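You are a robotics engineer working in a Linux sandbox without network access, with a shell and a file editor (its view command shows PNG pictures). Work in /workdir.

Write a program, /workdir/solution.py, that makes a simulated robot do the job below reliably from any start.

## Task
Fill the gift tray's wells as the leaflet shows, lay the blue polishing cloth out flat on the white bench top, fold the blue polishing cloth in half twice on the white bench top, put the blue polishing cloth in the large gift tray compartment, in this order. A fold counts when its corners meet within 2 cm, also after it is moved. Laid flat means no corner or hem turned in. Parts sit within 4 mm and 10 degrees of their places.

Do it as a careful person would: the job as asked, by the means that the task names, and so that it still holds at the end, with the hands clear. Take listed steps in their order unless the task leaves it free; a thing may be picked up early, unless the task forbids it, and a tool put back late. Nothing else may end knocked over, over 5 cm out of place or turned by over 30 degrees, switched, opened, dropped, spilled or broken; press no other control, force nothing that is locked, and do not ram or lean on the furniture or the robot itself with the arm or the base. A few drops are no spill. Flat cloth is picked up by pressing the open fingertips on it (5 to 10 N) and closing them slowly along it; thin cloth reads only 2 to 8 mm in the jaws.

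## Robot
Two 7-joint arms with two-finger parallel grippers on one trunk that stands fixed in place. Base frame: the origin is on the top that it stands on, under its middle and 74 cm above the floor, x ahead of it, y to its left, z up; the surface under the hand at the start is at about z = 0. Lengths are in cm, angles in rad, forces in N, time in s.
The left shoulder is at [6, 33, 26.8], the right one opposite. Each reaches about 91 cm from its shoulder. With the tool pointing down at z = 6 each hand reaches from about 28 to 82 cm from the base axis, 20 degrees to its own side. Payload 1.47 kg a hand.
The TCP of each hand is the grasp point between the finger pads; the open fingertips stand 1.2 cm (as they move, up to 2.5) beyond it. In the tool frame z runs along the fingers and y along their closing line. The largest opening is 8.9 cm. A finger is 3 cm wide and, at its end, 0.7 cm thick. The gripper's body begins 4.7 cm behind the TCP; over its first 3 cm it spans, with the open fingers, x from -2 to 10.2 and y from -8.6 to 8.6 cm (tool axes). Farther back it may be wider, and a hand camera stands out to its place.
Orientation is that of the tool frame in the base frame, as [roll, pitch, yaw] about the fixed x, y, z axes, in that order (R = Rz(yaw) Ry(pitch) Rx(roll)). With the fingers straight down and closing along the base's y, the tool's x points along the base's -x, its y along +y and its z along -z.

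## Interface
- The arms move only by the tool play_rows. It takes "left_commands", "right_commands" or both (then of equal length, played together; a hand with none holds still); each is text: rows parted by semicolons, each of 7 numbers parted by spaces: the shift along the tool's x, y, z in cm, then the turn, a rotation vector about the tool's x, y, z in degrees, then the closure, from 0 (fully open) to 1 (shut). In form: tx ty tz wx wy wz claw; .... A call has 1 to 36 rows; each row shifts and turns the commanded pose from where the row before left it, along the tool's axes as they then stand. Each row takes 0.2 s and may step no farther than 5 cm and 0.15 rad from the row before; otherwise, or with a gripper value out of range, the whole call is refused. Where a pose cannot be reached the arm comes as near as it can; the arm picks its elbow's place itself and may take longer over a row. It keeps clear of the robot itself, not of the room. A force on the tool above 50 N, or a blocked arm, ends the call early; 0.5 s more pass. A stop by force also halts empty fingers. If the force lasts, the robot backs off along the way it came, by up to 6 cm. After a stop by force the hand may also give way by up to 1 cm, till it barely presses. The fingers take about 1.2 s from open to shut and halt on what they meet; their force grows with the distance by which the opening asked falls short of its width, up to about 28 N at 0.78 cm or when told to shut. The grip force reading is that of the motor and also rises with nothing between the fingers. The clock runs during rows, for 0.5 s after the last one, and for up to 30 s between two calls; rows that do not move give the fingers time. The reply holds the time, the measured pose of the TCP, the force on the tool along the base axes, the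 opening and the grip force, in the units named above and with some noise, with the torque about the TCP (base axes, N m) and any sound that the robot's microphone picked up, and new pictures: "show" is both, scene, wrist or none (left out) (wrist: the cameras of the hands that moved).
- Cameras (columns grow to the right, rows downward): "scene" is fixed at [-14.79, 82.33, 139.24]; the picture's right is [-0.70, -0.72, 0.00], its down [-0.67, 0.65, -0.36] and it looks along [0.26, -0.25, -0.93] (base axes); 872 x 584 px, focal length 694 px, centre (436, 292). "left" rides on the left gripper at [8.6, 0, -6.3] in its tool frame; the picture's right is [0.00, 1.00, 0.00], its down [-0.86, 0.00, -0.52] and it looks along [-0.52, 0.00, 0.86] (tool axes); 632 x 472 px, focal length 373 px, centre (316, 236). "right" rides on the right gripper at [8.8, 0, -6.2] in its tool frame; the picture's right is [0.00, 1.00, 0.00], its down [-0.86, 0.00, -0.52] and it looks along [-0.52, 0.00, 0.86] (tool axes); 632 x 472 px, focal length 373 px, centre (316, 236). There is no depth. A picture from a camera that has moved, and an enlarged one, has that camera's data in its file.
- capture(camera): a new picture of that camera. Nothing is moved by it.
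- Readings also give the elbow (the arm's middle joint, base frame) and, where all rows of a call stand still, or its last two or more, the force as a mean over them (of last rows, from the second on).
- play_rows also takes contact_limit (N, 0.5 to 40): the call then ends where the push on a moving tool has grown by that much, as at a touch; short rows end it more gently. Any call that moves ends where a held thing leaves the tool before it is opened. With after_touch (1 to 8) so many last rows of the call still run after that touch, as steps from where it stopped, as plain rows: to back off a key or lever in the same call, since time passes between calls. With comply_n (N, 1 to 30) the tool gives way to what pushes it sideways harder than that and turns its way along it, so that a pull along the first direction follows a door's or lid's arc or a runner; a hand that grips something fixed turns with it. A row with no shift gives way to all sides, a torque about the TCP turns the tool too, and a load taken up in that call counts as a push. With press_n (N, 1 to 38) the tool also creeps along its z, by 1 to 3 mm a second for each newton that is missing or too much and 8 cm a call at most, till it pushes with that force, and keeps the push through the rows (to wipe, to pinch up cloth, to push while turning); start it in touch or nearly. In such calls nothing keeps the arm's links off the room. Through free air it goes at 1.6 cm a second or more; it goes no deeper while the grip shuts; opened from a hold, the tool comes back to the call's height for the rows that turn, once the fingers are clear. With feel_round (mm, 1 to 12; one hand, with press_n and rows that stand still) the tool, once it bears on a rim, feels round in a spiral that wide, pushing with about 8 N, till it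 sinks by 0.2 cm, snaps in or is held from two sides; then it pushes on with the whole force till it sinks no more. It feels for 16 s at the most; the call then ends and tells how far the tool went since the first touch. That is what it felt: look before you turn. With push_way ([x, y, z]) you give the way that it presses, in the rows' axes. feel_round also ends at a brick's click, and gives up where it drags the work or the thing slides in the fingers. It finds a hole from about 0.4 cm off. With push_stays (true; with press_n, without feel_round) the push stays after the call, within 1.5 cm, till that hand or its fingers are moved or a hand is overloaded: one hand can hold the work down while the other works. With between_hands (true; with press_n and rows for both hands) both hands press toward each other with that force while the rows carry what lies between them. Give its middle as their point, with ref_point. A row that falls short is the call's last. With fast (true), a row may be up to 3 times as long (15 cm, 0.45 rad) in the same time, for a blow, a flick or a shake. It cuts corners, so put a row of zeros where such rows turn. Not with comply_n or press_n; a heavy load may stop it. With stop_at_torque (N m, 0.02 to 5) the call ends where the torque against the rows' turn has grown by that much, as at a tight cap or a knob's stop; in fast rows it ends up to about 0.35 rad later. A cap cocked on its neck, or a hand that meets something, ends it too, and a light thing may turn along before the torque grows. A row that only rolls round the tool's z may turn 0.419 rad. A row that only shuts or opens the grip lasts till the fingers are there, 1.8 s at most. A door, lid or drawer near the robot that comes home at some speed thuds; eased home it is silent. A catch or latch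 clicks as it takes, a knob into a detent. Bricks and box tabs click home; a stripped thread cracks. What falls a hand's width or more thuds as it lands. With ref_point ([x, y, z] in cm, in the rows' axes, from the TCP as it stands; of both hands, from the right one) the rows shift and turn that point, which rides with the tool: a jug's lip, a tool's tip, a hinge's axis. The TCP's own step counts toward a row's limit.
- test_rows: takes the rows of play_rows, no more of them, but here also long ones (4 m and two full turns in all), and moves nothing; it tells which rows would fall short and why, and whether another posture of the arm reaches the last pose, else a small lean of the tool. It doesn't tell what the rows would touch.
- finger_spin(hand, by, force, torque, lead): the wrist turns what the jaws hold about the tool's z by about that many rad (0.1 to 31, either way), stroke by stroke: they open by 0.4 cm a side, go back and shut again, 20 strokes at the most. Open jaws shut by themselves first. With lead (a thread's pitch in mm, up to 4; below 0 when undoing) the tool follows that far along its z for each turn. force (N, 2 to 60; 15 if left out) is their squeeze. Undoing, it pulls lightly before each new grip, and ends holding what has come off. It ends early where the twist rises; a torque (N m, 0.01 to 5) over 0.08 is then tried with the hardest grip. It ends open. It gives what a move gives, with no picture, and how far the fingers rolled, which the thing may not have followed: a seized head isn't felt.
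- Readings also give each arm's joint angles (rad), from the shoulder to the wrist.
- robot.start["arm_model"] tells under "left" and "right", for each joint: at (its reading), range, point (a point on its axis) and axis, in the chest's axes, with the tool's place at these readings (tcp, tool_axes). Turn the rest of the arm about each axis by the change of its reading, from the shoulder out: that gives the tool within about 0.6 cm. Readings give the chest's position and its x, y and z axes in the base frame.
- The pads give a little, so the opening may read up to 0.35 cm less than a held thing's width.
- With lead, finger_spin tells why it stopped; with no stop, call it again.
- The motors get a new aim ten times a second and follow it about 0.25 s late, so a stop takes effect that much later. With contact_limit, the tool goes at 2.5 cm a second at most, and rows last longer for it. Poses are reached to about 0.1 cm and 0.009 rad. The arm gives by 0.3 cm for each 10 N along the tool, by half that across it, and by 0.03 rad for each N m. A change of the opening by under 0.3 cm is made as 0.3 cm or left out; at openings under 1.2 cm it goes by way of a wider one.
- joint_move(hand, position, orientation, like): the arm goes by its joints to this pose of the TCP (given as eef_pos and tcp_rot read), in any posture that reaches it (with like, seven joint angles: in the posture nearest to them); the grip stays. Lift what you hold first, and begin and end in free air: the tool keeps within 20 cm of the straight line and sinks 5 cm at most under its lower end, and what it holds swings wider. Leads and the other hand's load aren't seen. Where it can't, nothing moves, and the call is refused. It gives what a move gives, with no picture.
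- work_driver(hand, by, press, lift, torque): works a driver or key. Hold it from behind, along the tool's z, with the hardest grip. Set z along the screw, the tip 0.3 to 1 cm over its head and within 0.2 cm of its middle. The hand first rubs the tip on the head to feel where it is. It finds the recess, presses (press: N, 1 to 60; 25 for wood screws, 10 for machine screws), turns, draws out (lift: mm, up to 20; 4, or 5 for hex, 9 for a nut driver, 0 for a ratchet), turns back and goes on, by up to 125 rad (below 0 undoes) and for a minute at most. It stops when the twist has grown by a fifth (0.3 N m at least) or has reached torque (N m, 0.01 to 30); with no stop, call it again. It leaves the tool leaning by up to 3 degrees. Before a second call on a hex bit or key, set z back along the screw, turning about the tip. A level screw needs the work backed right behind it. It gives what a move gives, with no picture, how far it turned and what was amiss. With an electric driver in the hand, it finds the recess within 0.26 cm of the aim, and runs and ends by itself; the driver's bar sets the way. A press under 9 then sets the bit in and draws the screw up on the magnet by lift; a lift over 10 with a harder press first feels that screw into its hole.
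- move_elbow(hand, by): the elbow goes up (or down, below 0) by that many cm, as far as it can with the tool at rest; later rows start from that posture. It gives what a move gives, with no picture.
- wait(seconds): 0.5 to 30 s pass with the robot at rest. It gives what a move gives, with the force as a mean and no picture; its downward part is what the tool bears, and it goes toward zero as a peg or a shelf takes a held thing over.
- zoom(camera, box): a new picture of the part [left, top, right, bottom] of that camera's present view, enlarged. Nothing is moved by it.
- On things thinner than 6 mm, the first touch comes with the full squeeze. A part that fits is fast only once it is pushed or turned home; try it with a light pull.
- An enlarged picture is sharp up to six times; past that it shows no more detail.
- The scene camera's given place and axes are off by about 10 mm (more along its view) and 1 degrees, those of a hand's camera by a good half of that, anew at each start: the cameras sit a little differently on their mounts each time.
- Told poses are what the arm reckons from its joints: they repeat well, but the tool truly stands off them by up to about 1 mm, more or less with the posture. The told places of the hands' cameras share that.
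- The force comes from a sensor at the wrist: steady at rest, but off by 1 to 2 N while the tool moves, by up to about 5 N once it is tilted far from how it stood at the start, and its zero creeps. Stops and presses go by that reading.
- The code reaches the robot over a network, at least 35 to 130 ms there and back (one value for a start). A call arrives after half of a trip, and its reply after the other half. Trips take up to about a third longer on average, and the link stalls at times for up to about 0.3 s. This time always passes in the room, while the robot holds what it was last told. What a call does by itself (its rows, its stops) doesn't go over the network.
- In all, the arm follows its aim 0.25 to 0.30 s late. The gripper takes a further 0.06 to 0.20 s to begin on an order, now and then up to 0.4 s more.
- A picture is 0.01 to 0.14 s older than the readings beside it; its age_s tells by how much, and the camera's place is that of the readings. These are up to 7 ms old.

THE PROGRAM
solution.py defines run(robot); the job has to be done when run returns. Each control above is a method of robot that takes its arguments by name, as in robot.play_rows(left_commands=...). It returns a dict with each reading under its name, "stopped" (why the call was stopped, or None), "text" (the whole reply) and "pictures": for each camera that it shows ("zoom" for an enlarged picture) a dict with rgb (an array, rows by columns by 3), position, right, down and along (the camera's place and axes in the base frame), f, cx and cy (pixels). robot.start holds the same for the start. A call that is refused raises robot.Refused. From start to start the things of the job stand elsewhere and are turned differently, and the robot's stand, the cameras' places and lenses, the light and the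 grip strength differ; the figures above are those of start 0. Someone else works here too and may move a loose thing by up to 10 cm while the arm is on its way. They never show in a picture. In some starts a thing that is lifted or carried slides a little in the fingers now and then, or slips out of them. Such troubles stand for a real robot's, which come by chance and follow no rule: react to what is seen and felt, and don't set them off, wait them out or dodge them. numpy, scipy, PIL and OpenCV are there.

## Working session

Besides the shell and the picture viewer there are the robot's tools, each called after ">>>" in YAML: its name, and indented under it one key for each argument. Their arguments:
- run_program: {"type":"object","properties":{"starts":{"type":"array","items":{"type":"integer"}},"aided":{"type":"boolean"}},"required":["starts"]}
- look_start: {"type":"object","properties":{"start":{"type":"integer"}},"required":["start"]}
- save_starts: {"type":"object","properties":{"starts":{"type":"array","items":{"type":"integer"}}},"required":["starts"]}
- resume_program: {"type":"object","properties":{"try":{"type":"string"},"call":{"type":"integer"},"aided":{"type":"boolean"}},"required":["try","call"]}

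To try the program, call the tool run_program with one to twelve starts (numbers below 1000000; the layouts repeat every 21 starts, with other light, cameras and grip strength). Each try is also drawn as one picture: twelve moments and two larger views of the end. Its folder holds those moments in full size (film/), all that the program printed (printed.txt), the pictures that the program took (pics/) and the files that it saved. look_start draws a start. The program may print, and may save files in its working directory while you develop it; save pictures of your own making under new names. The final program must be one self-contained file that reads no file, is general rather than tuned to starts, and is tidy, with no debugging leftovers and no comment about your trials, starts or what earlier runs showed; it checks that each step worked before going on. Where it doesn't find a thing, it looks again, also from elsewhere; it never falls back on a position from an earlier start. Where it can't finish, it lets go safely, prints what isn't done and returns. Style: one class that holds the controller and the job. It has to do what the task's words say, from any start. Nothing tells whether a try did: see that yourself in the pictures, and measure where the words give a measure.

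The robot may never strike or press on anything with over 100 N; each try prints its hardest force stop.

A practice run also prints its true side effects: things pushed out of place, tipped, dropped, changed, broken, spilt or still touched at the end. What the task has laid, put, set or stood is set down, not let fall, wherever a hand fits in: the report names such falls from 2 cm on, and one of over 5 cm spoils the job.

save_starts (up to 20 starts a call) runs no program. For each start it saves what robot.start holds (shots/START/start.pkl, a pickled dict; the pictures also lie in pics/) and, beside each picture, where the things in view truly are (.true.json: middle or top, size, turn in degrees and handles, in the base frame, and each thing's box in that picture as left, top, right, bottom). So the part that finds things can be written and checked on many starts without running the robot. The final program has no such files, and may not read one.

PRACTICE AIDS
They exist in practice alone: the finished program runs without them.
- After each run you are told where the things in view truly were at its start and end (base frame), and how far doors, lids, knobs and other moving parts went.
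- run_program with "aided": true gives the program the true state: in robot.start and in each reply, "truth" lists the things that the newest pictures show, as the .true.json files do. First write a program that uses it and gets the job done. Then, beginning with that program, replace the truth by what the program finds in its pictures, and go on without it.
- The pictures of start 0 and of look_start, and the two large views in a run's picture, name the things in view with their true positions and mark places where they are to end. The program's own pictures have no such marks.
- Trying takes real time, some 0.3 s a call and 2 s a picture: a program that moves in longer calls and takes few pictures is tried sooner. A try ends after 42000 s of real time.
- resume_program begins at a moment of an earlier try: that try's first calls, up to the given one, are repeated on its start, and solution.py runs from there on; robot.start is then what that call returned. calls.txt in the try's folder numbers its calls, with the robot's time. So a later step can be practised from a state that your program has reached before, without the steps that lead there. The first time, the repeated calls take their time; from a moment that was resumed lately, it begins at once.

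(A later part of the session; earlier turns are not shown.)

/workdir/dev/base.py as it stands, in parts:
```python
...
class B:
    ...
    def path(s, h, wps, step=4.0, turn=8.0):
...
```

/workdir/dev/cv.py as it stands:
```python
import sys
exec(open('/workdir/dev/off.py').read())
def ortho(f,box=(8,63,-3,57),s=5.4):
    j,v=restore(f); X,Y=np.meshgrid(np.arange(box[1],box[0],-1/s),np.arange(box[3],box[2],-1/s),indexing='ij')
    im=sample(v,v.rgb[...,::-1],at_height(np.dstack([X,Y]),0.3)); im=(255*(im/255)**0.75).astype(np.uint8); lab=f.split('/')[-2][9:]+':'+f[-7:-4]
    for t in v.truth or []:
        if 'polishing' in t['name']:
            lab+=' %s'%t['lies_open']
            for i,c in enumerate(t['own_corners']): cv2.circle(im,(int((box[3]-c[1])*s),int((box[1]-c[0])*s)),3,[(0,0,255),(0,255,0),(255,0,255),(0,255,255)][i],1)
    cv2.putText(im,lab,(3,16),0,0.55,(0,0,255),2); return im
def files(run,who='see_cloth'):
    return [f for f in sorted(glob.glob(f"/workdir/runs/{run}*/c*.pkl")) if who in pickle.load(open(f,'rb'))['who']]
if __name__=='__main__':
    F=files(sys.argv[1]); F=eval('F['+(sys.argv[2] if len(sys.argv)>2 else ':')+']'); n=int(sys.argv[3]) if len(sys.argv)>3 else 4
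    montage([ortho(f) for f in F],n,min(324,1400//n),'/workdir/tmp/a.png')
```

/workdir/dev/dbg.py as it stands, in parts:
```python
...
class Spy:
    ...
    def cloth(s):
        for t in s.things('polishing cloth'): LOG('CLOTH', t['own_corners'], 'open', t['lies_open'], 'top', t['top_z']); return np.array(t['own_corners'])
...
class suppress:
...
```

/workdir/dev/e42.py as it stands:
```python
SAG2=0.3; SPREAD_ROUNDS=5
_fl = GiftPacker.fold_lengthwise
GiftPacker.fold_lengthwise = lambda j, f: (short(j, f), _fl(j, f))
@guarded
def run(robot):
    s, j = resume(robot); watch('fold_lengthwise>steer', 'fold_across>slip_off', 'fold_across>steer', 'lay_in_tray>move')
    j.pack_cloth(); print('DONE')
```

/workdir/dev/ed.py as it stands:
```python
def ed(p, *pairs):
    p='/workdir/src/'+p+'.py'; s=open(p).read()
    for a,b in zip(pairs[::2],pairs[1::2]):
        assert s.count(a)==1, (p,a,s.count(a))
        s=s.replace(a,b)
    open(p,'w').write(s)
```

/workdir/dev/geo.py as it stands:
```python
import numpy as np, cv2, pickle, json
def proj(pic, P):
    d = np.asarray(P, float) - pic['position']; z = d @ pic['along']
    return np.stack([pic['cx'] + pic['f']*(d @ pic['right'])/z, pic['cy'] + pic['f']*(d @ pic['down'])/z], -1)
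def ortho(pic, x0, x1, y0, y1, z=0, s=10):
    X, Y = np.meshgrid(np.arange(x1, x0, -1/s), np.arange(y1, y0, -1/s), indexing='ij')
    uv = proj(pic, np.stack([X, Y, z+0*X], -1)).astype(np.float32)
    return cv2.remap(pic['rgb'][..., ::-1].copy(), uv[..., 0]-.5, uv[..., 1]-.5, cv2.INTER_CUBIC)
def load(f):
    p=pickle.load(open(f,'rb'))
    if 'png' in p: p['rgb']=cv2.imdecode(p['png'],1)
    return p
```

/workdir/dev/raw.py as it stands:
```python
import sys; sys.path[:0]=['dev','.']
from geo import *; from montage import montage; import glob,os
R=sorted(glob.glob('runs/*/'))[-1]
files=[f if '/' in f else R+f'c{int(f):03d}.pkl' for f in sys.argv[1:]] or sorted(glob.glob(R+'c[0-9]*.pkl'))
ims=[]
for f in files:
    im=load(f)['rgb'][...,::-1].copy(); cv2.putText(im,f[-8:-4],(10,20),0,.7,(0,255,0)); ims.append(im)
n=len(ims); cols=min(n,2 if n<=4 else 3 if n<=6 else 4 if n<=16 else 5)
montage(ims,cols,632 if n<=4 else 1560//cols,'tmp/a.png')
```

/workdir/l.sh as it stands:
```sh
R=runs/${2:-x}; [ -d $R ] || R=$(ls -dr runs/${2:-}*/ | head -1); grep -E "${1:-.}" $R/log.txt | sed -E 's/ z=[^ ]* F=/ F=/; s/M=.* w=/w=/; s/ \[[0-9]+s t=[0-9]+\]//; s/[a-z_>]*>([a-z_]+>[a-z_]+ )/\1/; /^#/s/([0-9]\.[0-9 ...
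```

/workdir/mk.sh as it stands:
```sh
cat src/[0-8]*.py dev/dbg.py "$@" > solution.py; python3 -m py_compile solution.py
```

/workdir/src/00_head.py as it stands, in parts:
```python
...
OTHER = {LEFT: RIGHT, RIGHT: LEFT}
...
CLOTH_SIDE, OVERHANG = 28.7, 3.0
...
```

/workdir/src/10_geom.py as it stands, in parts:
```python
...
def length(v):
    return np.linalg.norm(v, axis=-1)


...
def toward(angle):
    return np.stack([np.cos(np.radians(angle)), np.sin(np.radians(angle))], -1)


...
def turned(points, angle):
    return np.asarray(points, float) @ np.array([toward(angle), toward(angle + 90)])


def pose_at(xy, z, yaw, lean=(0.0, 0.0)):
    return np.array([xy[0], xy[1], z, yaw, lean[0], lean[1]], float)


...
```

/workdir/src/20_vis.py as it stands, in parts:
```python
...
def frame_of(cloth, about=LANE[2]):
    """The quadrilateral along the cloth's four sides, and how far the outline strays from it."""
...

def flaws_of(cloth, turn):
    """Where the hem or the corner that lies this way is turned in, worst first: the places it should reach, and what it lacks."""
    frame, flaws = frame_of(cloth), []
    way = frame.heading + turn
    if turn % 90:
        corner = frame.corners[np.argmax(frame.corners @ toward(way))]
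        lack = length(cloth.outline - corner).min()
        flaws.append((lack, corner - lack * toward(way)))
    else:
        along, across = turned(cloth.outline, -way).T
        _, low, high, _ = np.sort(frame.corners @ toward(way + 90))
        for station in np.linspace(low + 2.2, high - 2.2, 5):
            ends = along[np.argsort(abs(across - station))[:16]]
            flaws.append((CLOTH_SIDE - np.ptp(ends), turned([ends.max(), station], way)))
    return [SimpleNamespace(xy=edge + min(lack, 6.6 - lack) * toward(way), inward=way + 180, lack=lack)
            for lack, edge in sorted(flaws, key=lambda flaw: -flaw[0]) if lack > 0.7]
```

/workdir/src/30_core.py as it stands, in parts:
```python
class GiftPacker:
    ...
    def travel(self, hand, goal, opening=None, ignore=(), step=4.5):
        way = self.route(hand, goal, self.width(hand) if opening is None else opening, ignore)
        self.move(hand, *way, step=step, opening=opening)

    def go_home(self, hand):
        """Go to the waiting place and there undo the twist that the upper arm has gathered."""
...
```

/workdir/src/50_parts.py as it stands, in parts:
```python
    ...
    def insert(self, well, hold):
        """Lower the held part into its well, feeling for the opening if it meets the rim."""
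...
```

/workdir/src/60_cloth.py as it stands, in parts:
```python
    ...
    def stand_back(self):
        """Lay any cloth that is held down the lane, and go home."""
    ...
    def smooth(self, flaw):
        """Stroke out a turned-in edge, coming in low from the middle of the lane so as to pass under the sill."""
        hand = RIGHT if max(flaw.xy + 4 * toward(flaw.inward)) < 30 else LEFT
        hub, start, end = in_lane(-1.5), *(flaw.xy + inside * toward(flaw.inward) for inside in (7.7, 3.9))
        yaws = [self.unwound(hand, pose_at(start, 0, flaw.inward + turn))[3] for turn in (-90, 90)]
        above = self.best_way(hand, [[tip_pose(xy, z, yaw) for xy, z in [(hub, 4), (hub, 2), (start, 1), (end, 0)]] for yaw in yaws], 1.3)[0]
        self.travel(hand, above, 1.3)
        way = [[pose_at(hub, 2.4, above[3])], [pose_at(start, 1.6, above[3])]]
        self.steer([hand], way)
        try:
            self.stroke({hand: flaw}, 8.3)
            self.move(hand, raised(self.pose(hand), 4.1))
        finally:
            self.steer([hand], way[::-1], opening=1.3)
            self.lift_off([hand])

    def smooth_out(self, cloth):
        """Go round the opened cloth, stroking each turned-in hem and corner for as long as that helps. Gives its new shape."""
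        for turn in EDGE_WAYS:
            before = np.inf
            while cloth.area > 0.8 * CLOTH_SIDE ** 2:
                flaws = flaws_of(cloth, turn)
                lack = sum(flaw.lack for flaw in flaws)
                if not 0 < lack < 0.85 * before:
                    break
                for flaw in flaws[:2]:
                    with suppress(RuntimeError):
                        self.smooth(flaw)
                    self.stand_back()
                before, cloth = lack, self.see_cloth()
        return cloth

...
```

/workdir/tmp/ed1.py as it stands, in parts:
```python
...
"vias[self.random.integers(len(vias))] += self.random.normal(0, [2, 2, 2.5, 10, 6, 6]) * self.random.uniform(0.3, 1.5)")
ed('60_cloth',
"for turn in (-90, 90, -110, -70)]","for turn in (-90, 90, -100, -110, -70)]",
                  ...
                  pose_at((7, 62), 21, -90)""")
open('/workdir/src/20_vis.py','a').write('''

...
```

```bash
cd /workdir && sh l.sh 'CLOTH|SMOOTH|RAISE|!!|FAIL' | cut -c1-150; sh l.sh '^#(5)[0-9] ' | cut -c1-120; python3 dev/raw.py
```

```text
CLOTH [[38.4, 7.5, 0.8], [50.5, 30.5, 1.3], [29.1, 45.1, 0.1], [16.9, 19.2, 0.6]] open 0.88 top 1.5
SMOOTH 0 2.0
SMOOTH 0 2.5
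SMOOTH 0 2.8
SMOOTH 0 3.6
SMOOTH 0 2.4
CLOTH [[42.9, 5.6, 0.7], [54.8, 30.3, 1.7], [29.7, 45.0, 0.1], [17.1, 18.9, 0.6]] open 0.98 top 1.7
CLOTH [[42.9, 5.6, 0.7], [54.8, 30.3, 1.7], [29.7, 45.0, 0.1], [17.1, 18.9, 0.6]] open 0.98 top 1.7
 !! NEAR SILL -0.18 left 
 !! NEAR SILL -0.42 left 
 !! NEAR SILL -0.56 left 
 !! NEAR SILL -0.78 left 
 !! NEAR SILL -0.93 left 
 !! the left forearm leant on something, up to 25 N
 !! stopped in row 3 (left hand): the arm was blocked; the commanded pose is now the measured one
 !! NEAR SILL -0.96 left 
 !! the left forearm leant on something, up to 16 N
 !! stopped in row 5 (left hand): the arm was blocked; the commanded pose is now the measured one
 !! NEAR SILL -1.01 left 
 !! the left forearm leant on something, up to 41 N
 !! stopped in row 3 (left hand): the arm was blocked; the commanded pose is now the measured one
 !! NEAR SILL -0.96 left 
 !! the left forearm leant on something, up to 41 N
 !! stopped in row 5 (left hand): the arm was blocked; the commanded pose is now the measured one
 !! NEAR SILL -0.98 left 
 !! the left forearm leant on something, up to 24 N
 !! stopped in row 2 (left hand): the arm was blocked; the commanded pose is now the measured one
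 !! NEAR SILL -1.24 left 
 !! the left forearm leant on something, up to 4 N
 !! NEAR SILL -1.31 left 
 !! NEAR SILL -1.10 left 
 !! NEAR SILL -0.09 left 
CLOTH [[42.8, 5.5, 0.7], [54.8, 30.4, 1.6], [29.7, 45.0, 0.1], [17.1, 18.9, 0.6]] open 0.98 top 1.6
CLOTH [[42.8, 5.5, 0.7], [54.8, 30.4, 1.6], [29.7, 45.0, 0.1], [17.1, 18.9, 0.6]] open 0.98 top 1.6
 !! NEAR SILL -0.57 left 
 !! NEAR SILL -1.29 left 
 !! NEAR SILL 0.23 left 
 !! NEAR SILL -2.03 left 
 !! NEAR SILL -0.36 left 
CLOTH [[42.8, 5.4, 0.3], [54.9, 30.6, 1.7], [29.7, 45.0, 0.1], [17.1, 18.9, 0.6]] open 0.99 top 1.7
CLOTH [[42.8, 5.4, 0.3], [54.9, 30.6, 1.7], [29.7, 45.0, 0.1], [17.1, 18.9, 0.6]] open 0.99 top 1.7
#50 l [ 38.5 9.1 4.0 -117.3 -0.1 -0.0] F=[-0.1 -0.3 0.4] w=1.29
#51 l [ 41.7 9.7 2.6 -117.3 0.1 0.3] F=[ 0.6 -0.3 2.8] w=1.29
#52 l [ 39.5 10.9 4.1 -117.3 0.1 -0.3] F=[ 0.4 -0.8 -0.3] w=1.29
#53 l [ 42.6 11.5 2.6 -117.4 -0.2 -0.0] F=[0.2 0. 3.2] w=1.29
#54 l [ 40.4 12.7 4.0 -117.4 0.3 0.1] F=[ 0.1 -0.1 0. ] w=1.29
#55 l [ 43.6 13.4 2.6 -116.9 -0.2 0.0] F=[ 0.7 -0.2 2.2] w=1.29
#56 l [ 43.2 13.4 3.3 -117.4 0.0 -0.3 ] F=[0. 0. 0.2] w=1.29
#57 l [ 43.9 15.3 3.1 -117.4 0.4 -0.2] F=[-0.3 -0.7 0. ] w=1.29
#58 l [ 43.6 15.2 3.6 -117.7 1.2 -0.1] F=[ 0. -0.4 0. ] w=1.29
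#59 l [ 44.5 17.3 2.7 -117.3 1.1 -0.1] F=[ 0.2 -0.2 0.3] w=1.29
```

View /workdir/tmp/a.png

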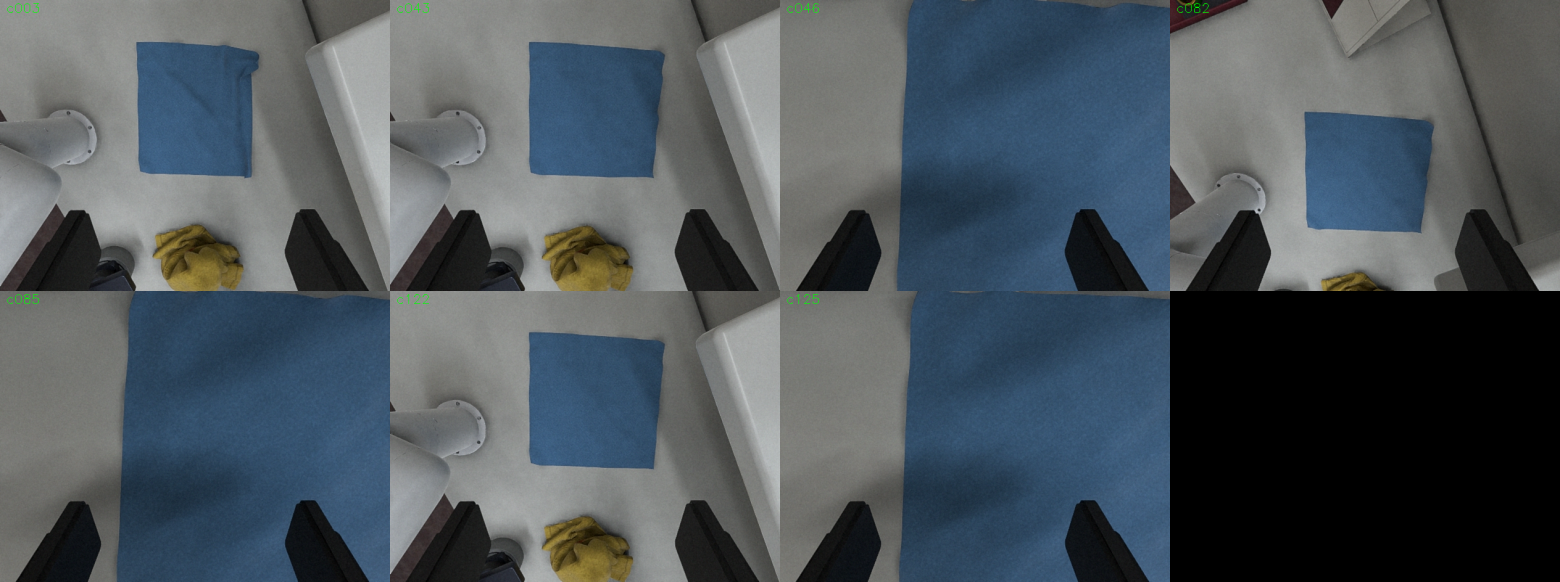

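```bash
cd /workdir && cat > dev/hz.py <<'E'
import glob,re,sys,numpy as np
import cv2
rows=[]
for f in sorted(sum([glob.glob(f'runs/{p}/log.txt') for p in sys.argv[1:]],[])):
    L=open(f).read().split('\n'); last=None
    for i,l in enumerate(L):
        m=re.match(r'CLOTH (\[\[.*\]\]) open ([\d.]+)',l)
        if m and float(m[2])>0.93 and 'see_cloth' in L[i-1]:
            C=np.array(eval(m[1]))
            if last is not None and abs(C-last).max()<0.3: continue
            last=C; u=np.array([np.cos(np.radians(-24)),np.sin(np.radians(-24))]); mid=C[:,:2].mean(0)
            for k in range(4):
                inset=40.7-np.linalg.norm(C[k,:2]-C[(k+2)%4,:2])
                a,b=C[(k+1)%4,:2],C[(k+3)%4,:2]; n=np.array([b[1]-a[1],a[0]-b[0]]); n/=np.linalg.norm(n)
                rows.append([k%2,(C[k,:2]-mid)@u>0,20.35-abs((C[k,:2]-a)@n),C[k,2]])
R=np.array(rows,float); im=np.full((520,1200,3),255,np.uint8); rng=np.random.default_rng(0)
for s in (0,1):
    for far in (0,1):
        ox,oy=120+600*far,240+260*s
        cv2.putText(im,f"{'soft' if s else 'stiff'} {'far' if far else 'near'}",(ox-100,oy-200),0,0.6,(0,0,0))
        for x in range(-1,6): cv2.line(im,(ox+80*x,oy),(ox+80*x,oy-220),(220,220,220) if x else (0,0,0))
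        for z in range(3): cv2.line(im,(ox-80,oy-80*z),(ox+440,oy-80*z),(220,220,220))
        for r in R[(R[:,0]==s)&(R[:,1]==far)]: cv2.circle(im,(int(ox+80*r[2]),int(oy-80*r[3]+rng.uniform(-3,3))),2,(200,0,0),-1)
cv2.imwrite('tmp/a.png',im); print(len(R)//4)
E
python3 dev/hz.py '07*' '081*' '06[5-9]*'
```

```text
77
```

View /workdir/tmp/a.png

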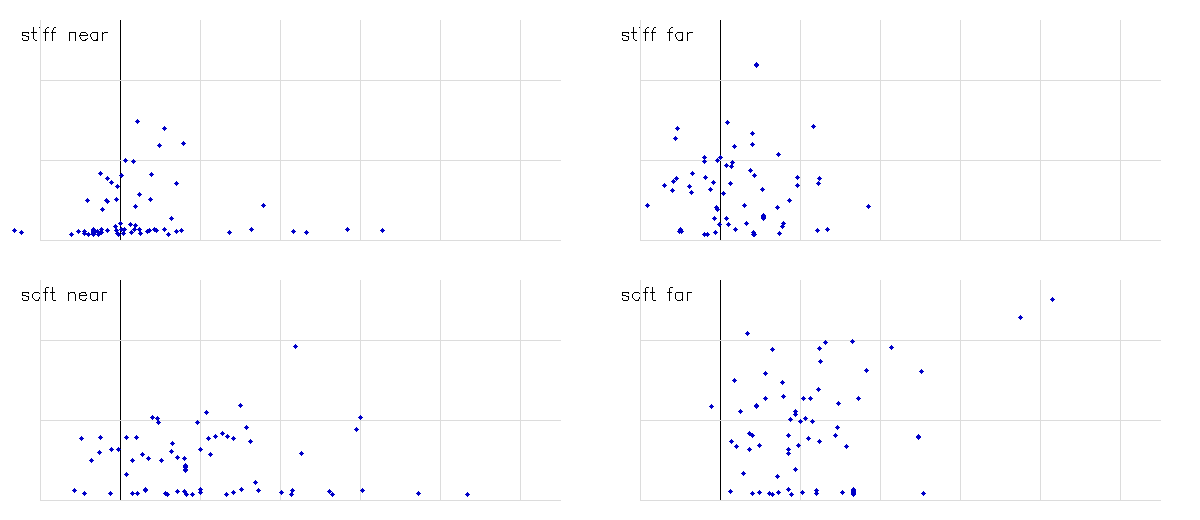

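```bash
cd /workdir && python3 - <<'E'
import sys,re; sys.path.insert(0,'dev')
from ed import ed
s=open('src/20_vis.py').read()
i=s.index('def flaws_of')
s=s[:i]+'''def flaws_of(cloth, turn):
    """Where the hem or the corner that lies this way is turned in, from its narrow end on: the places to reach, and what it lacks."""
    frame = frame_of(cloth)
    way = frame.heading + turn
    if turn % 90:
        corner = frame.corners[np.argmax(frame.corners @ toward(way))]
        lacks = [length(cloth.outline - corner).min()]
        edges = [corner - lacks[0] * toward(way)]
    else:
        along, across = turned(cloth.outline, -way).T
        _, low, high, _ = np.sort(frame.corners @ toward(way + 90))
        stations = np.linspace(low + 2.2, high - 2.2, 5)
        ends = along[np.argsort(abs(across - stations[:, None]))[:, :16]]
        lacks, edges = CLOTH_SIDE - np.ptp(ends, axis=1), turned(np.c_[ends.max(1), stations], way)
        lacks = np.minimum(lacks, lacks.min() + ends.max() - ends.max(1))
    flaws = [SimpleNamespace(xy=edge + min(lack, 6.6 - lack) * toward(way), inward=way + 180, lack=lack)
             for lack, edge in zip(lacks, edges) if lack > 0.8]
    return flaws[::1 if lacks[0] < lacks[-1] else -1]
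'''
open('src/20_vis.py','w').write(s)
ed('60_cloth','''                for flaw in flaws[:2]:
                    with suppress(RuntimeError):
                        self.smooth(flaw)
                    self.stand_back()
''','''                for flaw in flaws:
                    with suppress(RuntimeError):
                        self.smooth(flaw)
                self.stand_back()
''','''        self.travel(hand, above, 1.3)
        way = [[pose_at(hub''','''        self.travel(hand, above, 1.3)
        way = [[pose_at(hub''','''        hub, start, end = in_lane''','''        self.go_home(OTHER[hand])
        hub, start, end = in_lane''')
E
grep -n OTHER src/*; python3 dev/su.py '081_*' | cut -c1-900; ls runs | grep -E '078_start11|062_start4'; sh l.sh '!!|FILLED' 078_start11 | head; sh l.sh '!!|FILLED' 062_start4 | head
```

```text
src/00_head.py:19:OTHER = {LEFT: RIGHT, RIGHT: LEFT}
src/60_cloth.py:208:        self.go_home(OTHER[hand])
== 22 [#185 0.27] OPEN [#230 0.73] LAY [#252 1.01 m27.7 k0.9 s1.1 b10,3,1,6] LAY <RAISE the cloth slipped out of the fingers spread_cloth>lay_again>lay_by_hem>hang> [#271 0.43] OPEN <RAISE no room for the left hand draw_out>bite>touch_down>best_way> <RAISE no room for the left hand draw_out>bite>touch_down>best_way> OPEN <RAISE no room for the right hand open_out>lay_by_hem>lay_edge>stroke>best_way> [#314 0.81 m19.0 k4.1 s2.5 b22,2,2,25] LAY [#335 1.00 m26.8 k0.6 s1.6 b0,6,16,13] LAY [#357 1.01 m27.8 k0.8 s0.8 b1,8,4,7] FOLD <stopped in row 4 (left hand): the held thing left the tool; the commanded pose is now the > <RAISE stopped in row 4 (left hand): the held thing left the tool; the commanded pose is no>
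== 25 [#193 0.28] OPEN [#239 0.46] OPEN [#286 0.71] LAY [#308 0.97 m25.6 k2.7 s0.7 b2,5,4,1] LAY [#330 1.05 m28.9 k1.4 s1.3 b13,2,4,2] FOLD <stopped in row 3 (left hand): the held thing left the tool; the commanded pose is now the > <RAISE stopped in row 3 (left hand): the held thing left the tool; the commanded pose is no>
== 27 [#170 0.27] OPEN [#215 0.79] LAY [#237 0.96 m26.9 k0.7 s2.4 b4,6,2,24] LAY [#259 1.00 m27.4 k0.2 s3.7 b37,1,8,8] LAY [#280 0.95 m25.8 k2.1 s0.5 b2,4,2,5] LAY [#302 1.00 m27.0 k0.7 s3.8 b38,1,9,4] OPEN [#347 0.37] OPEN [#393 0.46] OPEN [#438 0.47] OPEN <RAISE no room for the right hand take_trailing_corner>bite>touch_down>best_way> [#459 0.40] OPEN [#505 0.61] LAY [#527 0.92 m25.3 k3.0 s4.3 b7,44,1,26] LAY <RAISE the cloth couldn't be laid flat pack_cloth>spread_cloth>
== 29 [#171 0.27] OPEN [#216 0.77] LAY [#238 0.96 m25.7 k2.5 s1.9 b3,5,2,6] LAY [#260 0.92 m24.8 k1.9 s1.4 b4,1,6,5] LAY [#282 0.97 m26.3 k1.8 s0.8 b2,5,4,6] LAY [#304 0.94 m25.0 k2.3 s1.8 b4,2,5,4] OPEN [#351 0.86 m23.7 k0.8 s1.3 b13,2,13,13] LAY [#373 0.91 m25.3 k0.2 s1.4 b13,0,2,14] LAY [#395 0.86 m23.1 k0.8 s2.2 b7,7,7,22] LAY [#417 0.95 m25.7 k0.2 s2.0 b1,5,1,10] LAY [#439 0.93 m25.7 k0.4 s1.7 b14,2,9,10] OPEN <RAISE no room for the right hand take_trailing_corner>bite>touch_down>best_way> [#461 0.37] OPEN <RAISE the cloth couldn't be laid flat pack_cloth>spread_cloth>
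== 31 [#171 0.28] OPEN [#217 0.64] OPEN [#264 0.53] LAY [#286 0.45] OPEN <RAISE no room for the right hand take_trailing_corner>bite>touch_down>best_way> [#311 0.53] LAY [#333 1.00 m27.3 k1.9 s1.5 b0,4,1,15] LAY [#355 1.03 m28.5 k0.2 s0.8 b8,1,7,6] FOLD <stopped in row 3 (left hand): the held thing left the tool; the commanded pose is now the > <RAISE stopped in row 3 (left hand): the held thing left the tool; the commanded pose is no>
== 33 [#166 0.27] OPEN [#211 0.88 m21.4 k2.2 s1.8 b18,2,4,8] LAY [#233 1.01 m28.1 k1.0 s1.5 b10,7,15,10] [#248 1.01 m28.3 k0.2 s1.2 b12,6,2,7] FOLD <stopped in row 3 (left hand): the held thing left the tool; the commanded pose is now the > <RAISE stopped in row 3 (left hand): the held thing left the tool; the commanded pose is no>
== 34 [#195 0.27] OPEN <RAISE no room for the right hand take_trailing_corner>bite>touch_down>best_way> [#220 0.42] OPEN [#265 0.87 m20.8 k1.9 s1.9 b9,2,5,19] LAY [#287 0.90 m24.2 k1.3 s0.7 b2,1,3,7] LAY [#309 1.00 m26.5 k1.6 s0.7 b4,4,1,6] LAY [#331 1.03 m27.7 k0.9 s1.4 b9,5,3,6] LAY [#353 0.99 m27.4 k0.3 s0.6 b4,2,1,4] OPEN <RAISE no room for the right hand take_trailing_corner>bite>touch_down>best_way> [#375 0.53] LAY [#397 1.01 m28.0 k0.6 s0.8 b4,3,4,5] FOLD <stopped in row 3 (left hand): the held thing left the tool; the commanded pose is now the > <RAISE stopped in row 3 (left hand): the held thing left the tool; the commanded pose is no>
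== 36 [#184 0.27] OPEN [#243 0.93 m23.9 k1.9 s1.4 b14,3,4,11] LAY [#265 1.01 m27.0 k0.6 s1.6 b4,8,1,9] LAY [#287 1.03 m28.7 k1.3 s1.0 b8,6,10,6] [#301 1.03 m28.8 k1.2 s0.9 b9,7,4,5] FOLD <stopped in row 4 (left hand): the held thing left the tool; the commanded pose is now the > <RAISE stopped in row 4 (left hand): the held thing left the tool; the commanded pose is no>
== 37 [#165 0.27] OPEN [#210 0.86 m22.7 k1.7 s3.5 b6,10,8,17] LAY [#232 1.01 m28.2 k1.7 s0.7 b6,6,2,7] FOLD <stopped in row 3 (left hand): the held thing left the tool; the commanded pose is now the > <RAISE stopped in row 3 (left hand): the held thing left the tool; the commanded pose is no>
== 38 <stopped in row 4 (left hand): the held thing left the tool; the commanded pose is now the > [#190 0.27] OPEN [#235 0.73] LAY [#257 0.90 m25.6 k0.5 s0.8 b4,7,3,3] LAY [#279 0.80] LAY [#301 0.65] LAY [#323 0.70] OPEN [#370 0.48] OPEN [#416 0.83 m22.2 k2.6 s2.5 b14,5,25,22] LAY [#437 0.97 m27.1 k0.3 s1.9 b6,13,4,19] LAY [#459 1.01 m28.4 k0.2 s1.6 b16,4,12,4] [#472 1.01 m28.2 k0.7 s1.5 b15,4,9,4] LAY [#493 1.00 m28.0 k0.1 s1.8 b7,8,4,18] <RAISE the cloth couldn't be laid flat pack_cloth>spread_cloth>
062_start4
078_start11
 !! stopped in row 8 (left hand): the held thing left the tool; the commanded pose is now the measured one
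 !! RAISE the ring couldn't be seated run>run>work><lambda>>fill_wells
 GiftPacker.fill_wells = lambda j: (_fw(j), LOG('FILLED', j.filled))
 !! stopped in row 4 (left hand): the held thing left the tool; the commanded pose is now the measured one
```

```bash
cd /workdir && python3 - <<'E'
import sys,re; sys.path.insert(0,'dev')
from ed import ed
ed('20_vis','lacks = np.minimum(lacks, lacks.min() + ends.max() - ends.max(1))','lacks *= lacks.min() + ends.max() - ends.max(1) > lacks / 2')
E
cat > dev/slips.py <<'E'
import glob,re,pickle,os,numpy as np
np.set_printoptions(precision=1,suppress=True)
for f in sorted(glob.glob('runs/*/log.txt')):
    L=open(f).read().split('\n'); d=os.path.dirname(f)
    for i,l in enumerate(L):
        if 'left the tool' in l and 'RAISE' not in l and re.search('pick_up|deliver',L[i-1]):
            n=int(re.match(r'#(\d+)',L[i-1])[1]); 
            caps=sorted(c for c in glob.glob(d+'/c*.pkl') if int(c[-7:-4])>n); prev=sorted(c for c in glob.glob(d+'/c*.pkl') if int(c[-7:-4])<n)
            pose=np.array(re.search(r' l \[([^\]]*)\]',L[i-1])[1].split(),float)
            out=''
            for c in caps[:3]:
                T=[t for t in pickle.load(open(c,'rb'))['truth'] or [] if 'middle' in t and not re.search('tray|cloth|leaf|shirt',t['name'])]
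                if T:
                    t=min(T,key=lambda t:np.linalg.norm(np.array(t['middle'][:2])-pose[:2])); out=(t['name'],t['middle'],t['size'])
            print(d[5:],n,L[i-1].split('] ')[1].split(' l ')[0][-22:],pose[:3],out)
E
python3 dev/slips.py; grep -l FILLED runs/*/log.txt | wc -l
```

```text
050_start0 142 fill_wells>g>pick_up [22.7 62.9  9. ] 
050_start8 205 fill_wells>g>pick_up [25.6 55.   9. ] 
050_start9 141 fill_wells>g>pick_up [31.2 49.9  9. ] 
051_start9 172 ll_wells>deliver>carry [37.2 64.8  8.3] 
059_start13 185 fill_wells>pick_up [29.2 58.   8.2] 
061_start0 149 ll_wells>deliver>carry [35.5 48.   8.3] 
062_start14 81 ll_wells>deliver>carry [30.4 31.6  9. ] 
062_start4 149 fill_wells>pick_up [31.4 54.   8.2] 
063_start0 82 ll_wells>deliver>carry [29.8 37.2 14. ] 
078_start11 127 ll_wells>deliver>carry [21.4 76.   8.2] 
081_start38 126 ork>fill_wells>pick_up [45.7 46.1  8.2] 
76
```

```bash
cd /workdir && python3 - <<'E'
import pickle,glob
for r in ('078_start11','062_start4'):
    cs=sorted(glob.glob(f'runs/{r}/c*.pkl')); print(r,len(cs),[c[-7:-4] for c in cs][:60])
E
sh l.sh '^#1(2[3-9]|3[0-9])|FILLED|!!' 078_start11 | cut -c1-130; sh l.sh '^#1(4[6-9]|5[0-3])' 062_start4 | cut -c1-130; ls runs/062_start4 runs/078_start11 | head -20; df -h . | tail -1
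```

```text
078_start11 63 ['004', '007', '010', '013', '016', '019', '022', '025', '030', '036', '040', '048', '052', '058', '062', '070', '074', '080', '084', '092', '097', '103', '107', '115', '119', '125', '131', '135', '141', '145', '153', '158', '161', '164', '167', '171', '174', '177', '180', '184', '187', '190', '193', '197', '200', '203', '206', '210', '213', '216', '219', '223', '226', '229', '232', '237', '240', '243', '246', '250']
062_start4 39 ['004', '007', '010', '013', '016', '019', '022', '025', '030', '036', '040', '048', '052', '058', '062', '070', '074', '080', '084', '092', '097', '103', '107', '115', '120', '126', '130', '138', '142', '148', '155', '158', '161', '164', '167', '170', '173', '176', '179']
#123 pick_up>grip l [ 26.7 54.2 3.5 -134.6 -0.3 0.1 ] F=[ 0.1 -0.4 -0.1] w=3.8
#125 cap left work>fill_wells>pick_up>look
#126 fill_wells>pick_up l [ 26.8 54.3 8.2 -135.1 0.1 0.1] F=[ 0. -0.2 -0.9] w=3.8
#127 deliver>carry l [ 21.4 76.0 8.2 -146.0 0.1 0.3] F=[ 0.4 -0.1 -1. ] w=3.14
 !! stopped in row 8 (left hand): the held thing left the tool; the commanded pose is now the measured one
#128 let_go>grip l [ 21.4 76.0 8.2 -146.0 0.0 0.1] F=[ 0. -0.4 -0.8] w=4.52
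#129 let_go>move l [ 21.4 76. 8.6 -146.0 0.0 0.1] F=[ 0.1 -0.3 -0.1] w=4.52
#131 cap left work>fill_wells>look
#132 travel>move l [ 32.0 58.1 24.0 -135.0 -0.0 0.2] F=[ 0. -0.3 -0.8] w=4.52
#133 travel>move l [ 37.4 68.4 8.1 -30.2 -0.0 0.1] F=[ 0.5 -0.2 -0.6] w=5.51
#135 cap left work>fill_wells>pick_up>approach>look
#136 pick_up>move l [ 35.6 69.5 8.2 -29.7 -0.0 -0.3] F=[ 0.5 -0.1 -0.7] w=5.51
#137 fill_wells>pick_up l [ 35.7 69.5 3.6 -29.7 -0.0 0.0] F=[ 0.2 -0.3 -0.5] w=5.51
#138 pick_up>move l [ 35.7 69.5 3.6 -30.2 0.4 0.1] F=[ 0.3 -0.4 -0.5] w=5.51
#139 pick_up>grip l [ 35.6 69.5 3.6 -30.2 0.4 0.1] F=[-0.1 -0.3 -0.4] w=3.93
 !! RAISE the ring couldn't be seated run>run>work><lambda>>fill_wells
 GiftPacker.fill_wells = lambda j: (_fw(j), LOG('FILLED', j.filled))
#146 pick_up>grip l [ 31.4 54.1 3.6 -135.1 0.1 -0.2] F=[ 0.7 -0.2 0.2] w=3.81
#148 cap left fill_wells>pick_up>look
#149 fill_wells>pick_up l [ 31.4 54.0 8.2 -135.0 -0.0 0.2] F=[0.8 0.1 0. ] w=2.89
#150 pick_up>grip l [ 31.4 54.0 8.1 -135.0 -0.0 0.2] F=[0.9 0.1 0. ] w=5.48
#151 pick_up>move l [ 31.4 54.0 8.1 -135.0 -0.0 0.2] F=[ 0.7 0.1 -0.1] w=5.48
#152 travel>move l [ 31.9 57.9 24.0 -135.1 0.0 -0.0] F=[ 0.3 -0.1 0.2] w=5.48
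#153 travel>move l [ 22.0 69.9 32.1 0.2 -22. -0.1] F=[ 0.8 -0.6 0.3] w=8.88
runs/062_start4:
c004.pkl
c007.pkl
c010.pkl
c013.pkl
c016.pkl
c019.pkl
c022.pkl
c025.pkl
c030.pkl
c036.pkl
c040.pkl
c048.pkl
c052.pkl
c058.pkl
c062.pkl
c070.pkl
c074.pkl
c080.pkl
c084.pkl
/dev/vda        252G  4.0G   78G   5% /
```

```bash
cd /workdir && python3 - <<'E'
import pickle,glob,cv2,numpy as np
ims=[]
for r,cs in (('078_start11',(131,153,158)),('062_start4',(155,158,161))):
    for c in cs:
        d=pickle.load(open(f'runs/{r}/c{c:03d}.pkl','rb')); ims.append(cv2.resize(cv2.imdecode(d['png'],1)[...,::-1],(520,388)))
    print([t for t in d['truth'] or [] if 'ring' in t['name']])
cv2.imwrite('tmp/a.png',np.vstack([np.hstack(ims[:3]),np.hstack(ims[3:])]))
E
sed -n '1,/^def cloth_cells/p' src/20_vis.py
```

```text
[{'name': 'napkin ring', 'centre': [22.5, 69.3, 3.4], 'size': [4.0, 3.8, 2.8], 'yaw': -103.0, 'tilt': 13, 'foot_top_z': [1.5, 5.3]}, {'name': 'napkin ring', 'centre': [21.9, 84.5, 1.9], 'size': [4.0, 3.8, 2.8], 'yaw': 131.0, 'tilt': 0, 'foot_top_z': [0.5, 3.3]}]
[{'name': 'napkin ring', 'centre': [36.8, 49.3, 1.9], 'size': [4.0, 3.8, 2.8], 'yaw': 161.0, 'tilt': 90, 'foot_top_z': [-0.8, 4.6]}, {'name': 'napkin ring', 'centre': [23.0, 86.6, 1.9], 'size': [4.0, 3.8, 2.8], 'yaw': -78.0, 'tilt': 0, 'foot_top_z': [0.5, 3.3]}]


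def contrast(a, b):
    """How far one colour channel outweighs another, damped in the dark."""
    return (a - b) / np.maximum(a + b + 8, 40)


def camera_of(view, mount):
    """A hand camera's origin, axes and focal length, set right by how it sits on its mount."""
    axes = view.axes @ Rotation.from_rotvec(mount[3:6], degrees=True).as_matrix()
    return view.origin + view.axes @ mount[:3], axes, view.focal * (1 + mount[6] / 100)


def to_pixels(view, points):
    origin, axes, focal = camera_of(view, view.mount)
    local = (points - origin) @ axes
    return view.centre + focal * local[..., :2] / np.maximum(local[..., 2:], 0.1)


def to_level(view, pixels, z, mount=None):
    """Where the pixels' rays pass the height z, or each of several heights."""
    origin, axes, focal = camera_of(view, view.mount if mount is None else mount)
    rays = np.c_[(pixels - view.centre) / focal, np.ones(len(pixels))] @ axes.T
    slopes = rays[:, :2] / np.minimum(rays[:, 2:], -0.05)
    return origin[:2] + np.multiply.outer(z - origin[2], slopes)


def sample(view, image, points):
    """The image's values at a two-dimensional array of points; 0 out of view."""
    pixels = to_pixels(view, points).astype(np.float32) - 0.5
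    return cv2.remap(image.astype(np.float32), np.clip(pixels, -9, 9999), None, cv2.INTER_LINEAR)


def under(image, pixels):
    return image[pixels[..., 1].astype(int), pixels[..., 0].astype(int)]


def at_height(xy, z):
    return np.concatenate([xy, np.broadcast_to(z, np.shape(xy)[:-1])[..., None]], -1)


def resampled(polygon, count):
    """Evenly spaced points round a closed polygon."""
    ring = np.vstack([polygon, polygon[:1]])
    along = np.r_[0, np.cumsum(length(np.diff(ring, axis=0)))]
    marks = np.linspace(0, along[-1], count, endpoint=False)
    return np.stack([np.interp(marks, along, coordinate) for coordinate in ring.T], -1)


def outlines(view, strength, level, convex=False):
    """The outline, in pixels, of each patch that is stronger than the level and wholly in view."""
    fine = np.uint8(cv2.resize(strength, None, fx=3, fy=3) > level)
    for contour in cv2.findContours(fine, cv2.RETR_LIST, cv2.CHAIN_APPROX_NONE)[0]:
        inside = contour.min() > 3 and (contour < np.array(fine.shape[::-1]) - 4).all()
        if inside and cv2.contourArea(contour, oriented=True) < -400:
            yield (resampled((cv2.convexHull(contour) if convex else contour)[:, 0], 48) + 0.5) / 3


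def area(points):
    return cv2.contourArea(np.float32(points))


def robust_fit(errors, guess):
    """Least squares that stray points can't pull aside."""
    change = np.zeros(len(guess))
    for scale in (0.5, 0.08):
        fit = least_squares(lambda x: errors(guess + x), change, loss="cauchy", f_scale=scale, max_nfev=40)
        change = fit.x
    return SimpleNamespace(x=guess + change, fun=fit.fun)


def best_match(images, points, weights, low, high):
    """The [x, y, heading] at which a thing's weighted points best suit the views' images, and how well."""
    step = np.array([2.5, 2.5, 10.0])
    for _ in range(5):
        poses = np.stack(np.meshgrid(*map(np.arange, low, high + step / 2, step)), -1).reshape(-1, 3)
        flat = poses[:, None, :2] + points[:, :1] * toward(poses[:, 2:]) + points[:, 1:2] * toward(poses[:, 2:] + 90)
        seen = sum(sample(view, image, at_height(flat, points[:, 2])) for view, image in images)
        scores = np.clip(seen, -1, 1).reshape(len(poses), -1) @ weights.ravel() / abs(weights).sum()
        best, step = poses[scores.argmax()], step / 2
        low, high = best - 3 * step, best + 3 * step
    return poses[scores > scores.max() - 1e-3].mean(0), scores.max()


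def border(corners, shift):
    """Points along a polygon's sides, shifted outward."""
    ends = np.roll(corners, 1, 0)
    normals = unit(turned(ends - corners, 90))
    normals *= np.sign(((corners - corners.mean(0)) * normals).sum(1))[:, None]
    return (np.linspace(corners, ends, 8)[1:-1] + shift * normals).reshape(-1, 2)


def darkness(view):
    return np.where(view.light < 0.33, 1.0, -1.0) * view.clear


def find_leaflet(views):
    shifts = (-2.2, -0.7, 0.7, 2.2)
    face = np.vstack([border(drawing, shift) for shift in shifts for drawing in LEAFLET_DRAWINGS])
    points = face[:, :1] * [0, 1, 0] + face[:, 1:] * LEAFLET_SLOPE
    weights = np.repeat(-np.sign(shifts), len(points) // len(shifts))
    pose, score = best_match([(view, darkness(view)) for view in views], points, weights, [28, 30, -30], [56, 95, 30])
    return pose if score > 0.5 else None


def find_tray(views):
    """Roughly where the tray is: a dark oblong on the white top, red at the compartment's end."""
    shifts = (-2.5, -0.8, 1.2, 3.0)
    flat = np.vstack([border(TRAY_HALF * [[1, 1], [1, -1], [-1, -1], [-1, 1]], shift) for shift in shifts])
    dark = np.repeat(-np.sign(shifts), len(flat) // len(shifts))
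    weights = np.c_[dark, (dark > 0) * np.sign(3.0 - flat[:, 0]) / 2]
    images = [(view, np.dstack([darkness(view), np.sign(view.red - 0.15) * view.clear])) for view in views]
    pose, score = best_match(images, at_height(flat, FOAM_TOP), weights, [8, 40, -90], [45, 95, 90])
    return pose if score > 0.5 else None


def well_sightings(views, tray, wells):
    """Pair the red floors that the views show with the wells of a tray that lies about there."""
    sightings = []
    for view in views:
        for pixels in outlines(view, view.red, 0.11):
            inside = (pixels + pixels.mean(0)) / 2
            if np.median(under(view.red, inside)) > 0.42 or np.median(under(view.yellow, inside)) > 0.08:
                continue
            light = under(view.light * view.clear, pixels)
            local = turned(to_level(view, pixels, 1.0) - tray[:2], -tray[2])
            for well in wells:
                if length(local.mean(0) - well.xy) < 2.8 and 1.3 < area(local) / well.half ** 2 < 4.2:
                    sightings.append((view, well, pixels[light > 0.55 * np.percentile(light, 85)]))
    return sightings


def well_errors(sightings, tray, mount=None):
    """How far each sighted outline lies from its well's rim or, where that hides nothing, its foot."""
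    errors = []
    for view, well, pixels in sightings:
        local = turned(to_level(view, pixels, np.array([TRAY_FLOOR, FOAM_TOP]), mount) - tray[:2], -tray[2]) - well.xy
        errors.append((abs(local).max(-1) if well.kind == "brooch" else length(local)).max(0) - well.half)
    return np.concatenate(errors)


def part_colour(view, kind):
    """How strongly each pixel has this part's colour, and the strength at which the part begins."""
    if kind in ("brooch", "pot"):
        return view.red - np.maximum(view.yellow, -3 * view.yellow), 0.26
    if kind == "phial":
        return np.minimum(view.blue, 4 * (view.red - view.yellow) + 0.12), 0.14
    return np.minimum(view.yellow, 4 * view.red + 0.15), 0.18


def part_errors(view, part, pixels, xy, floor):
    """How far an outline lies from that of an upright part.

    Its foot, where the colour fades, counts less; over the dark tray the colour bleeds outward.
    """
    bleed = (floor > 0) * 1.7 * length(view.origin - [*xy, 2.0]) / view.focal

    def distance(profile):
        levels = np.linspace(*profile, 12)
        gaps = length(to_level(view, pixels, floor + levels[:, 0]) - xy) - levels[:, 1:]
        return gaps.min(0), levels[gaps.argmin(0), 0]

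    errors, z = distance(np.add(part.profile, [0, bleed]))
    errors = errors * np.where((z < 1.0) & (errors < 0), 0.3, 1.0)
    if part.rest:
        rest = distance(part.rest)[0]
        errors = np.where((abs(rest) < abs(errors)) & (abs(errors) > 0.3), rest, errors)
    return errors


def stands_out(view, kind, pixels):
    """Whether a patch is more than a shade within cloth or lining of a like colour."""
    halo = np.clip(1.35 * pixels - 0.35 * pixels.mean(0), 0, 2 * view.centre - 1)
    return np.median(under({"brooch": view.red, "phial": view.blue}.get(kind, view.yellow), halo)) < 0.13


def brooch_heading(view, xy, floor):
    """The heading at which all four sides of a square meet edges of the brooch's top."""
    angles = np.arange(0.0, 360.0, 0.5)
    out, along = toward(angles)[:, None], toward(angles + 90)[:, None] * np.linspace(-1.5, 1.5, 16)[:, None]
    shades = np.array([sample(view, view.light, at_height(xy + radius * out + along, floor + 2.1)).mean(1)
                       for radius in np.arange(1.55, 2.1, 0.04)])
    edges = np.sqrt(abs(shades[2:] - shades[:-2]).max(0))
    return angles[edges.reshape(4, -1).sum(0).argmax()]


def top_view(view, image, middle, half, z, cell=0.2):
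    """The image as seen from straight above at the height z, and the place of each of its cells."""
    marks = np.arange(-half, half, cell)
    places = middle + np.dstack(np.meshgrid(marks, marks))
    return sample(view, image, at_height(places, z)), places


def largest_patch(mask):
    count, labels, stats, _ = cv2.connectedComponentsWithStats(np.uint8(mask))
    return np.uint8(labels == 1 + stats[1:, cv2.CC_STAT_AREA].argmax()) if count > 1 else np.uint8(mask)


def heap_cylinders(view, mask, height):
    """Upright cylinders that cover a heap of cloth, which rises from its edges."""
    above, places = top_view(view, mask, view.origin[:2], 45, 1.0, 0.5)
    heap = largest_patch(cv2.morphologyEx(np.uint8(above > 0.5), cv2.MORPH_OPEN, np.ones((3, 3))))
    depth = 0.5 * cv2.distanceTransform(heap, cv2.DIST_L2, 3)[::4, ::4]
    if (depth > 0).sum() < 12:
        return []
    return [[*xy, 1.2, height * min(1.0, 0.1 + inward / 5)] for xy, inward in zip(places[::4, ::4][depth > 0], depth[depth > 0])]


def cloth_cells(view):
```

View /workdir/tmp/a.png

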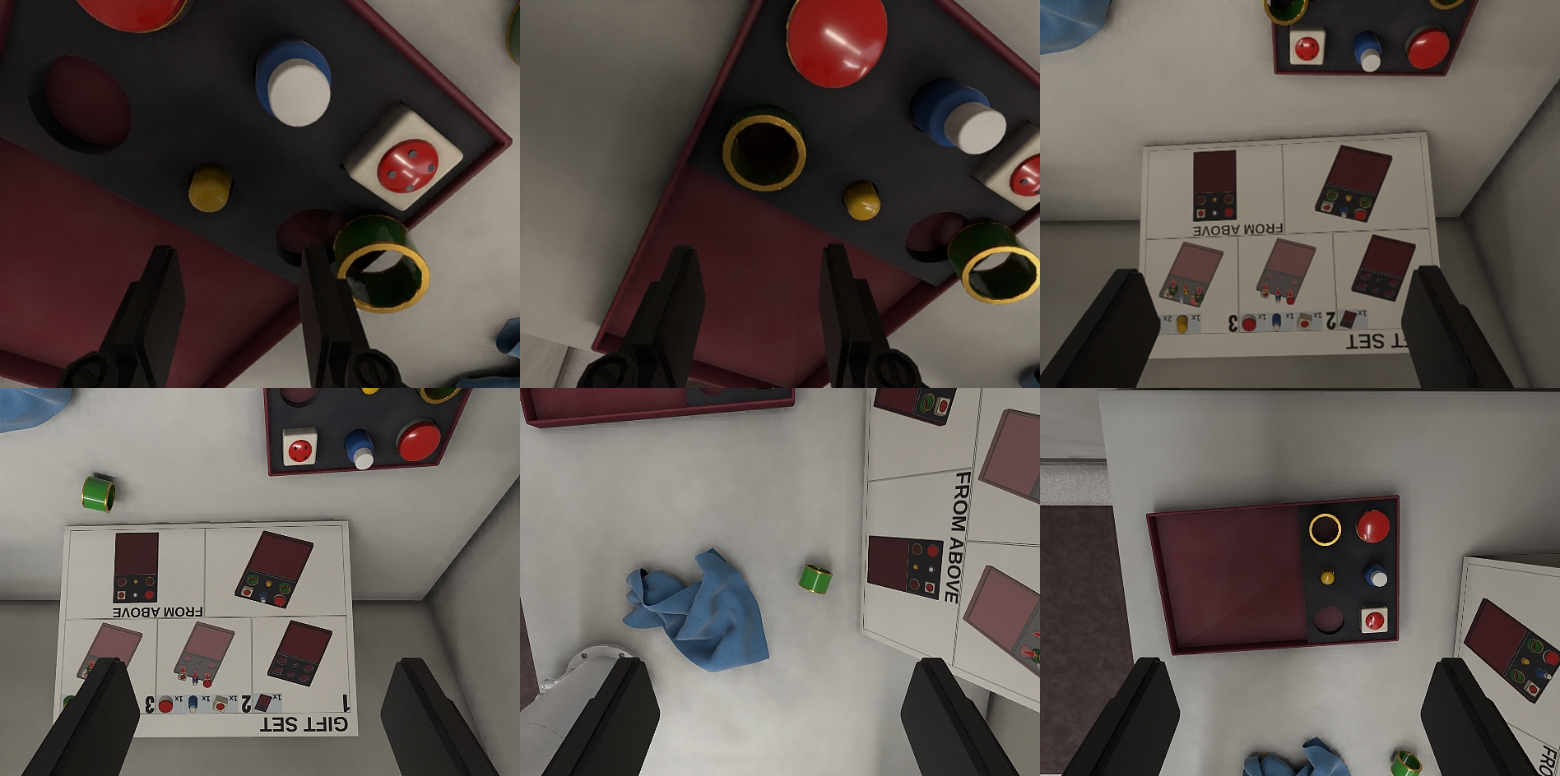

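```bash
cd /workdir && python3 - <<'E'
import glob,re
out=[]
for f in sorted(glob.glob('runs/081*/log.txt')):
    L=open(f).read().split('\n')
    for i,l in enumerate(L):
        if 'no room for the right hand take_tr' in l:
            j=max(k for k in range(i) if ' cap ' in L[k]); out.append(f.split('start')[1].split('/')[0]+':'+L[j].split()[0][1:]); print(out[-1],L[j+1])
print(' '.join(out))
E
cat dev/cp.py | head -30
```

```text
27:449 CLOTH [[43.7, 13.7, 0.3], [33.4, 30.8, 0.1], [33.0, 48.6, 2.0], [32.1, 29.8, 0.5]] open 0.4 top 3.7
29:450 CLOTH [[33.1, 48.6, 1.4], [26.8, 26.7, 0.2], [39.3, 17.8, 0.1], [30.4, 24.4, 0.1]] open 0.37 top 5.4
31:297 CLOTH [[45.5, 15.1, 0.5], [23.7, 26.3, 0.1], [33.0, 47.5, 2.6], [33.8, 28.9, 0.9]] open 0.49 top 3.0
34:206 CLOTH [[41.1, 15.4, 0.1], [32.7, 23.9, 0.1], [33.6, 50.9, 0.1], [29.8, 33.9, 0.1]] open 0.4 top 3.5
34:364 CLOTH [[46.2, 14.4, 0.7], [28.6, 32.5, 0.1], [32.4, 48.0, 0.0], [27.3, 23.1, 1.3]] open 0.51 top 2.1
27:449 29:450 31:297 34:206 34:364
import sys
exec(open('/workdir/dev/cv.py').read().split("if __name__")[0])
# ortho views: RUN cols width start:call,call ...
ims=[]
for a in sys.argv[4:]:
    s,cs=a.split(':')
    for c in cs.split(','):
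        f=[f for f in sorted(glob.glob(f'/workdir/runs/{sys.argv[1]}_start{s}/c*.pkl')) if int(f.split('/c')[-1][:-4])<=int(c)][-1]
        im=ortho(f,(10,60,0,50),6); T=[t for t in pickle.load(open(f,'rb'))['truth'] or [] if 'polishing' in t['name']]
        if T: cv2.putText(im,'z '+' '.join(k+'%.1f'%q[2] for k,q in zip('rgmy',T[0]['own_corners'])),(3,294),0,0.55,(0,0,255),2)
        ims.append(im)
montage(ims,int(sys.argv[2]),int(sys.argv[3]),'/workdir/tmp/a.png')
```

```bash
cd /workdir && python3 - <<'E'
import sys,re; sys.path.insert(0,'dev')
from ed import ed
ed('60_cloth','[pose_at((32, 5), 42, yaw)]], 3.5)','[pose_at((30, 6), 42, yaw)]], 3.5)',
'[[pose_at((33, y), z, yaw)] for y, z in [(9, 36), (42, 4), (48, 1)]])','[[pose_at(xy, z, yaw)] for xy, z in [((30, 9), 36), ((32, 42), 4), ((32.5, 48), 1)]])')
E
sh mk.sh dev/state.py dev/e42.py
```

```text
(no output)
```

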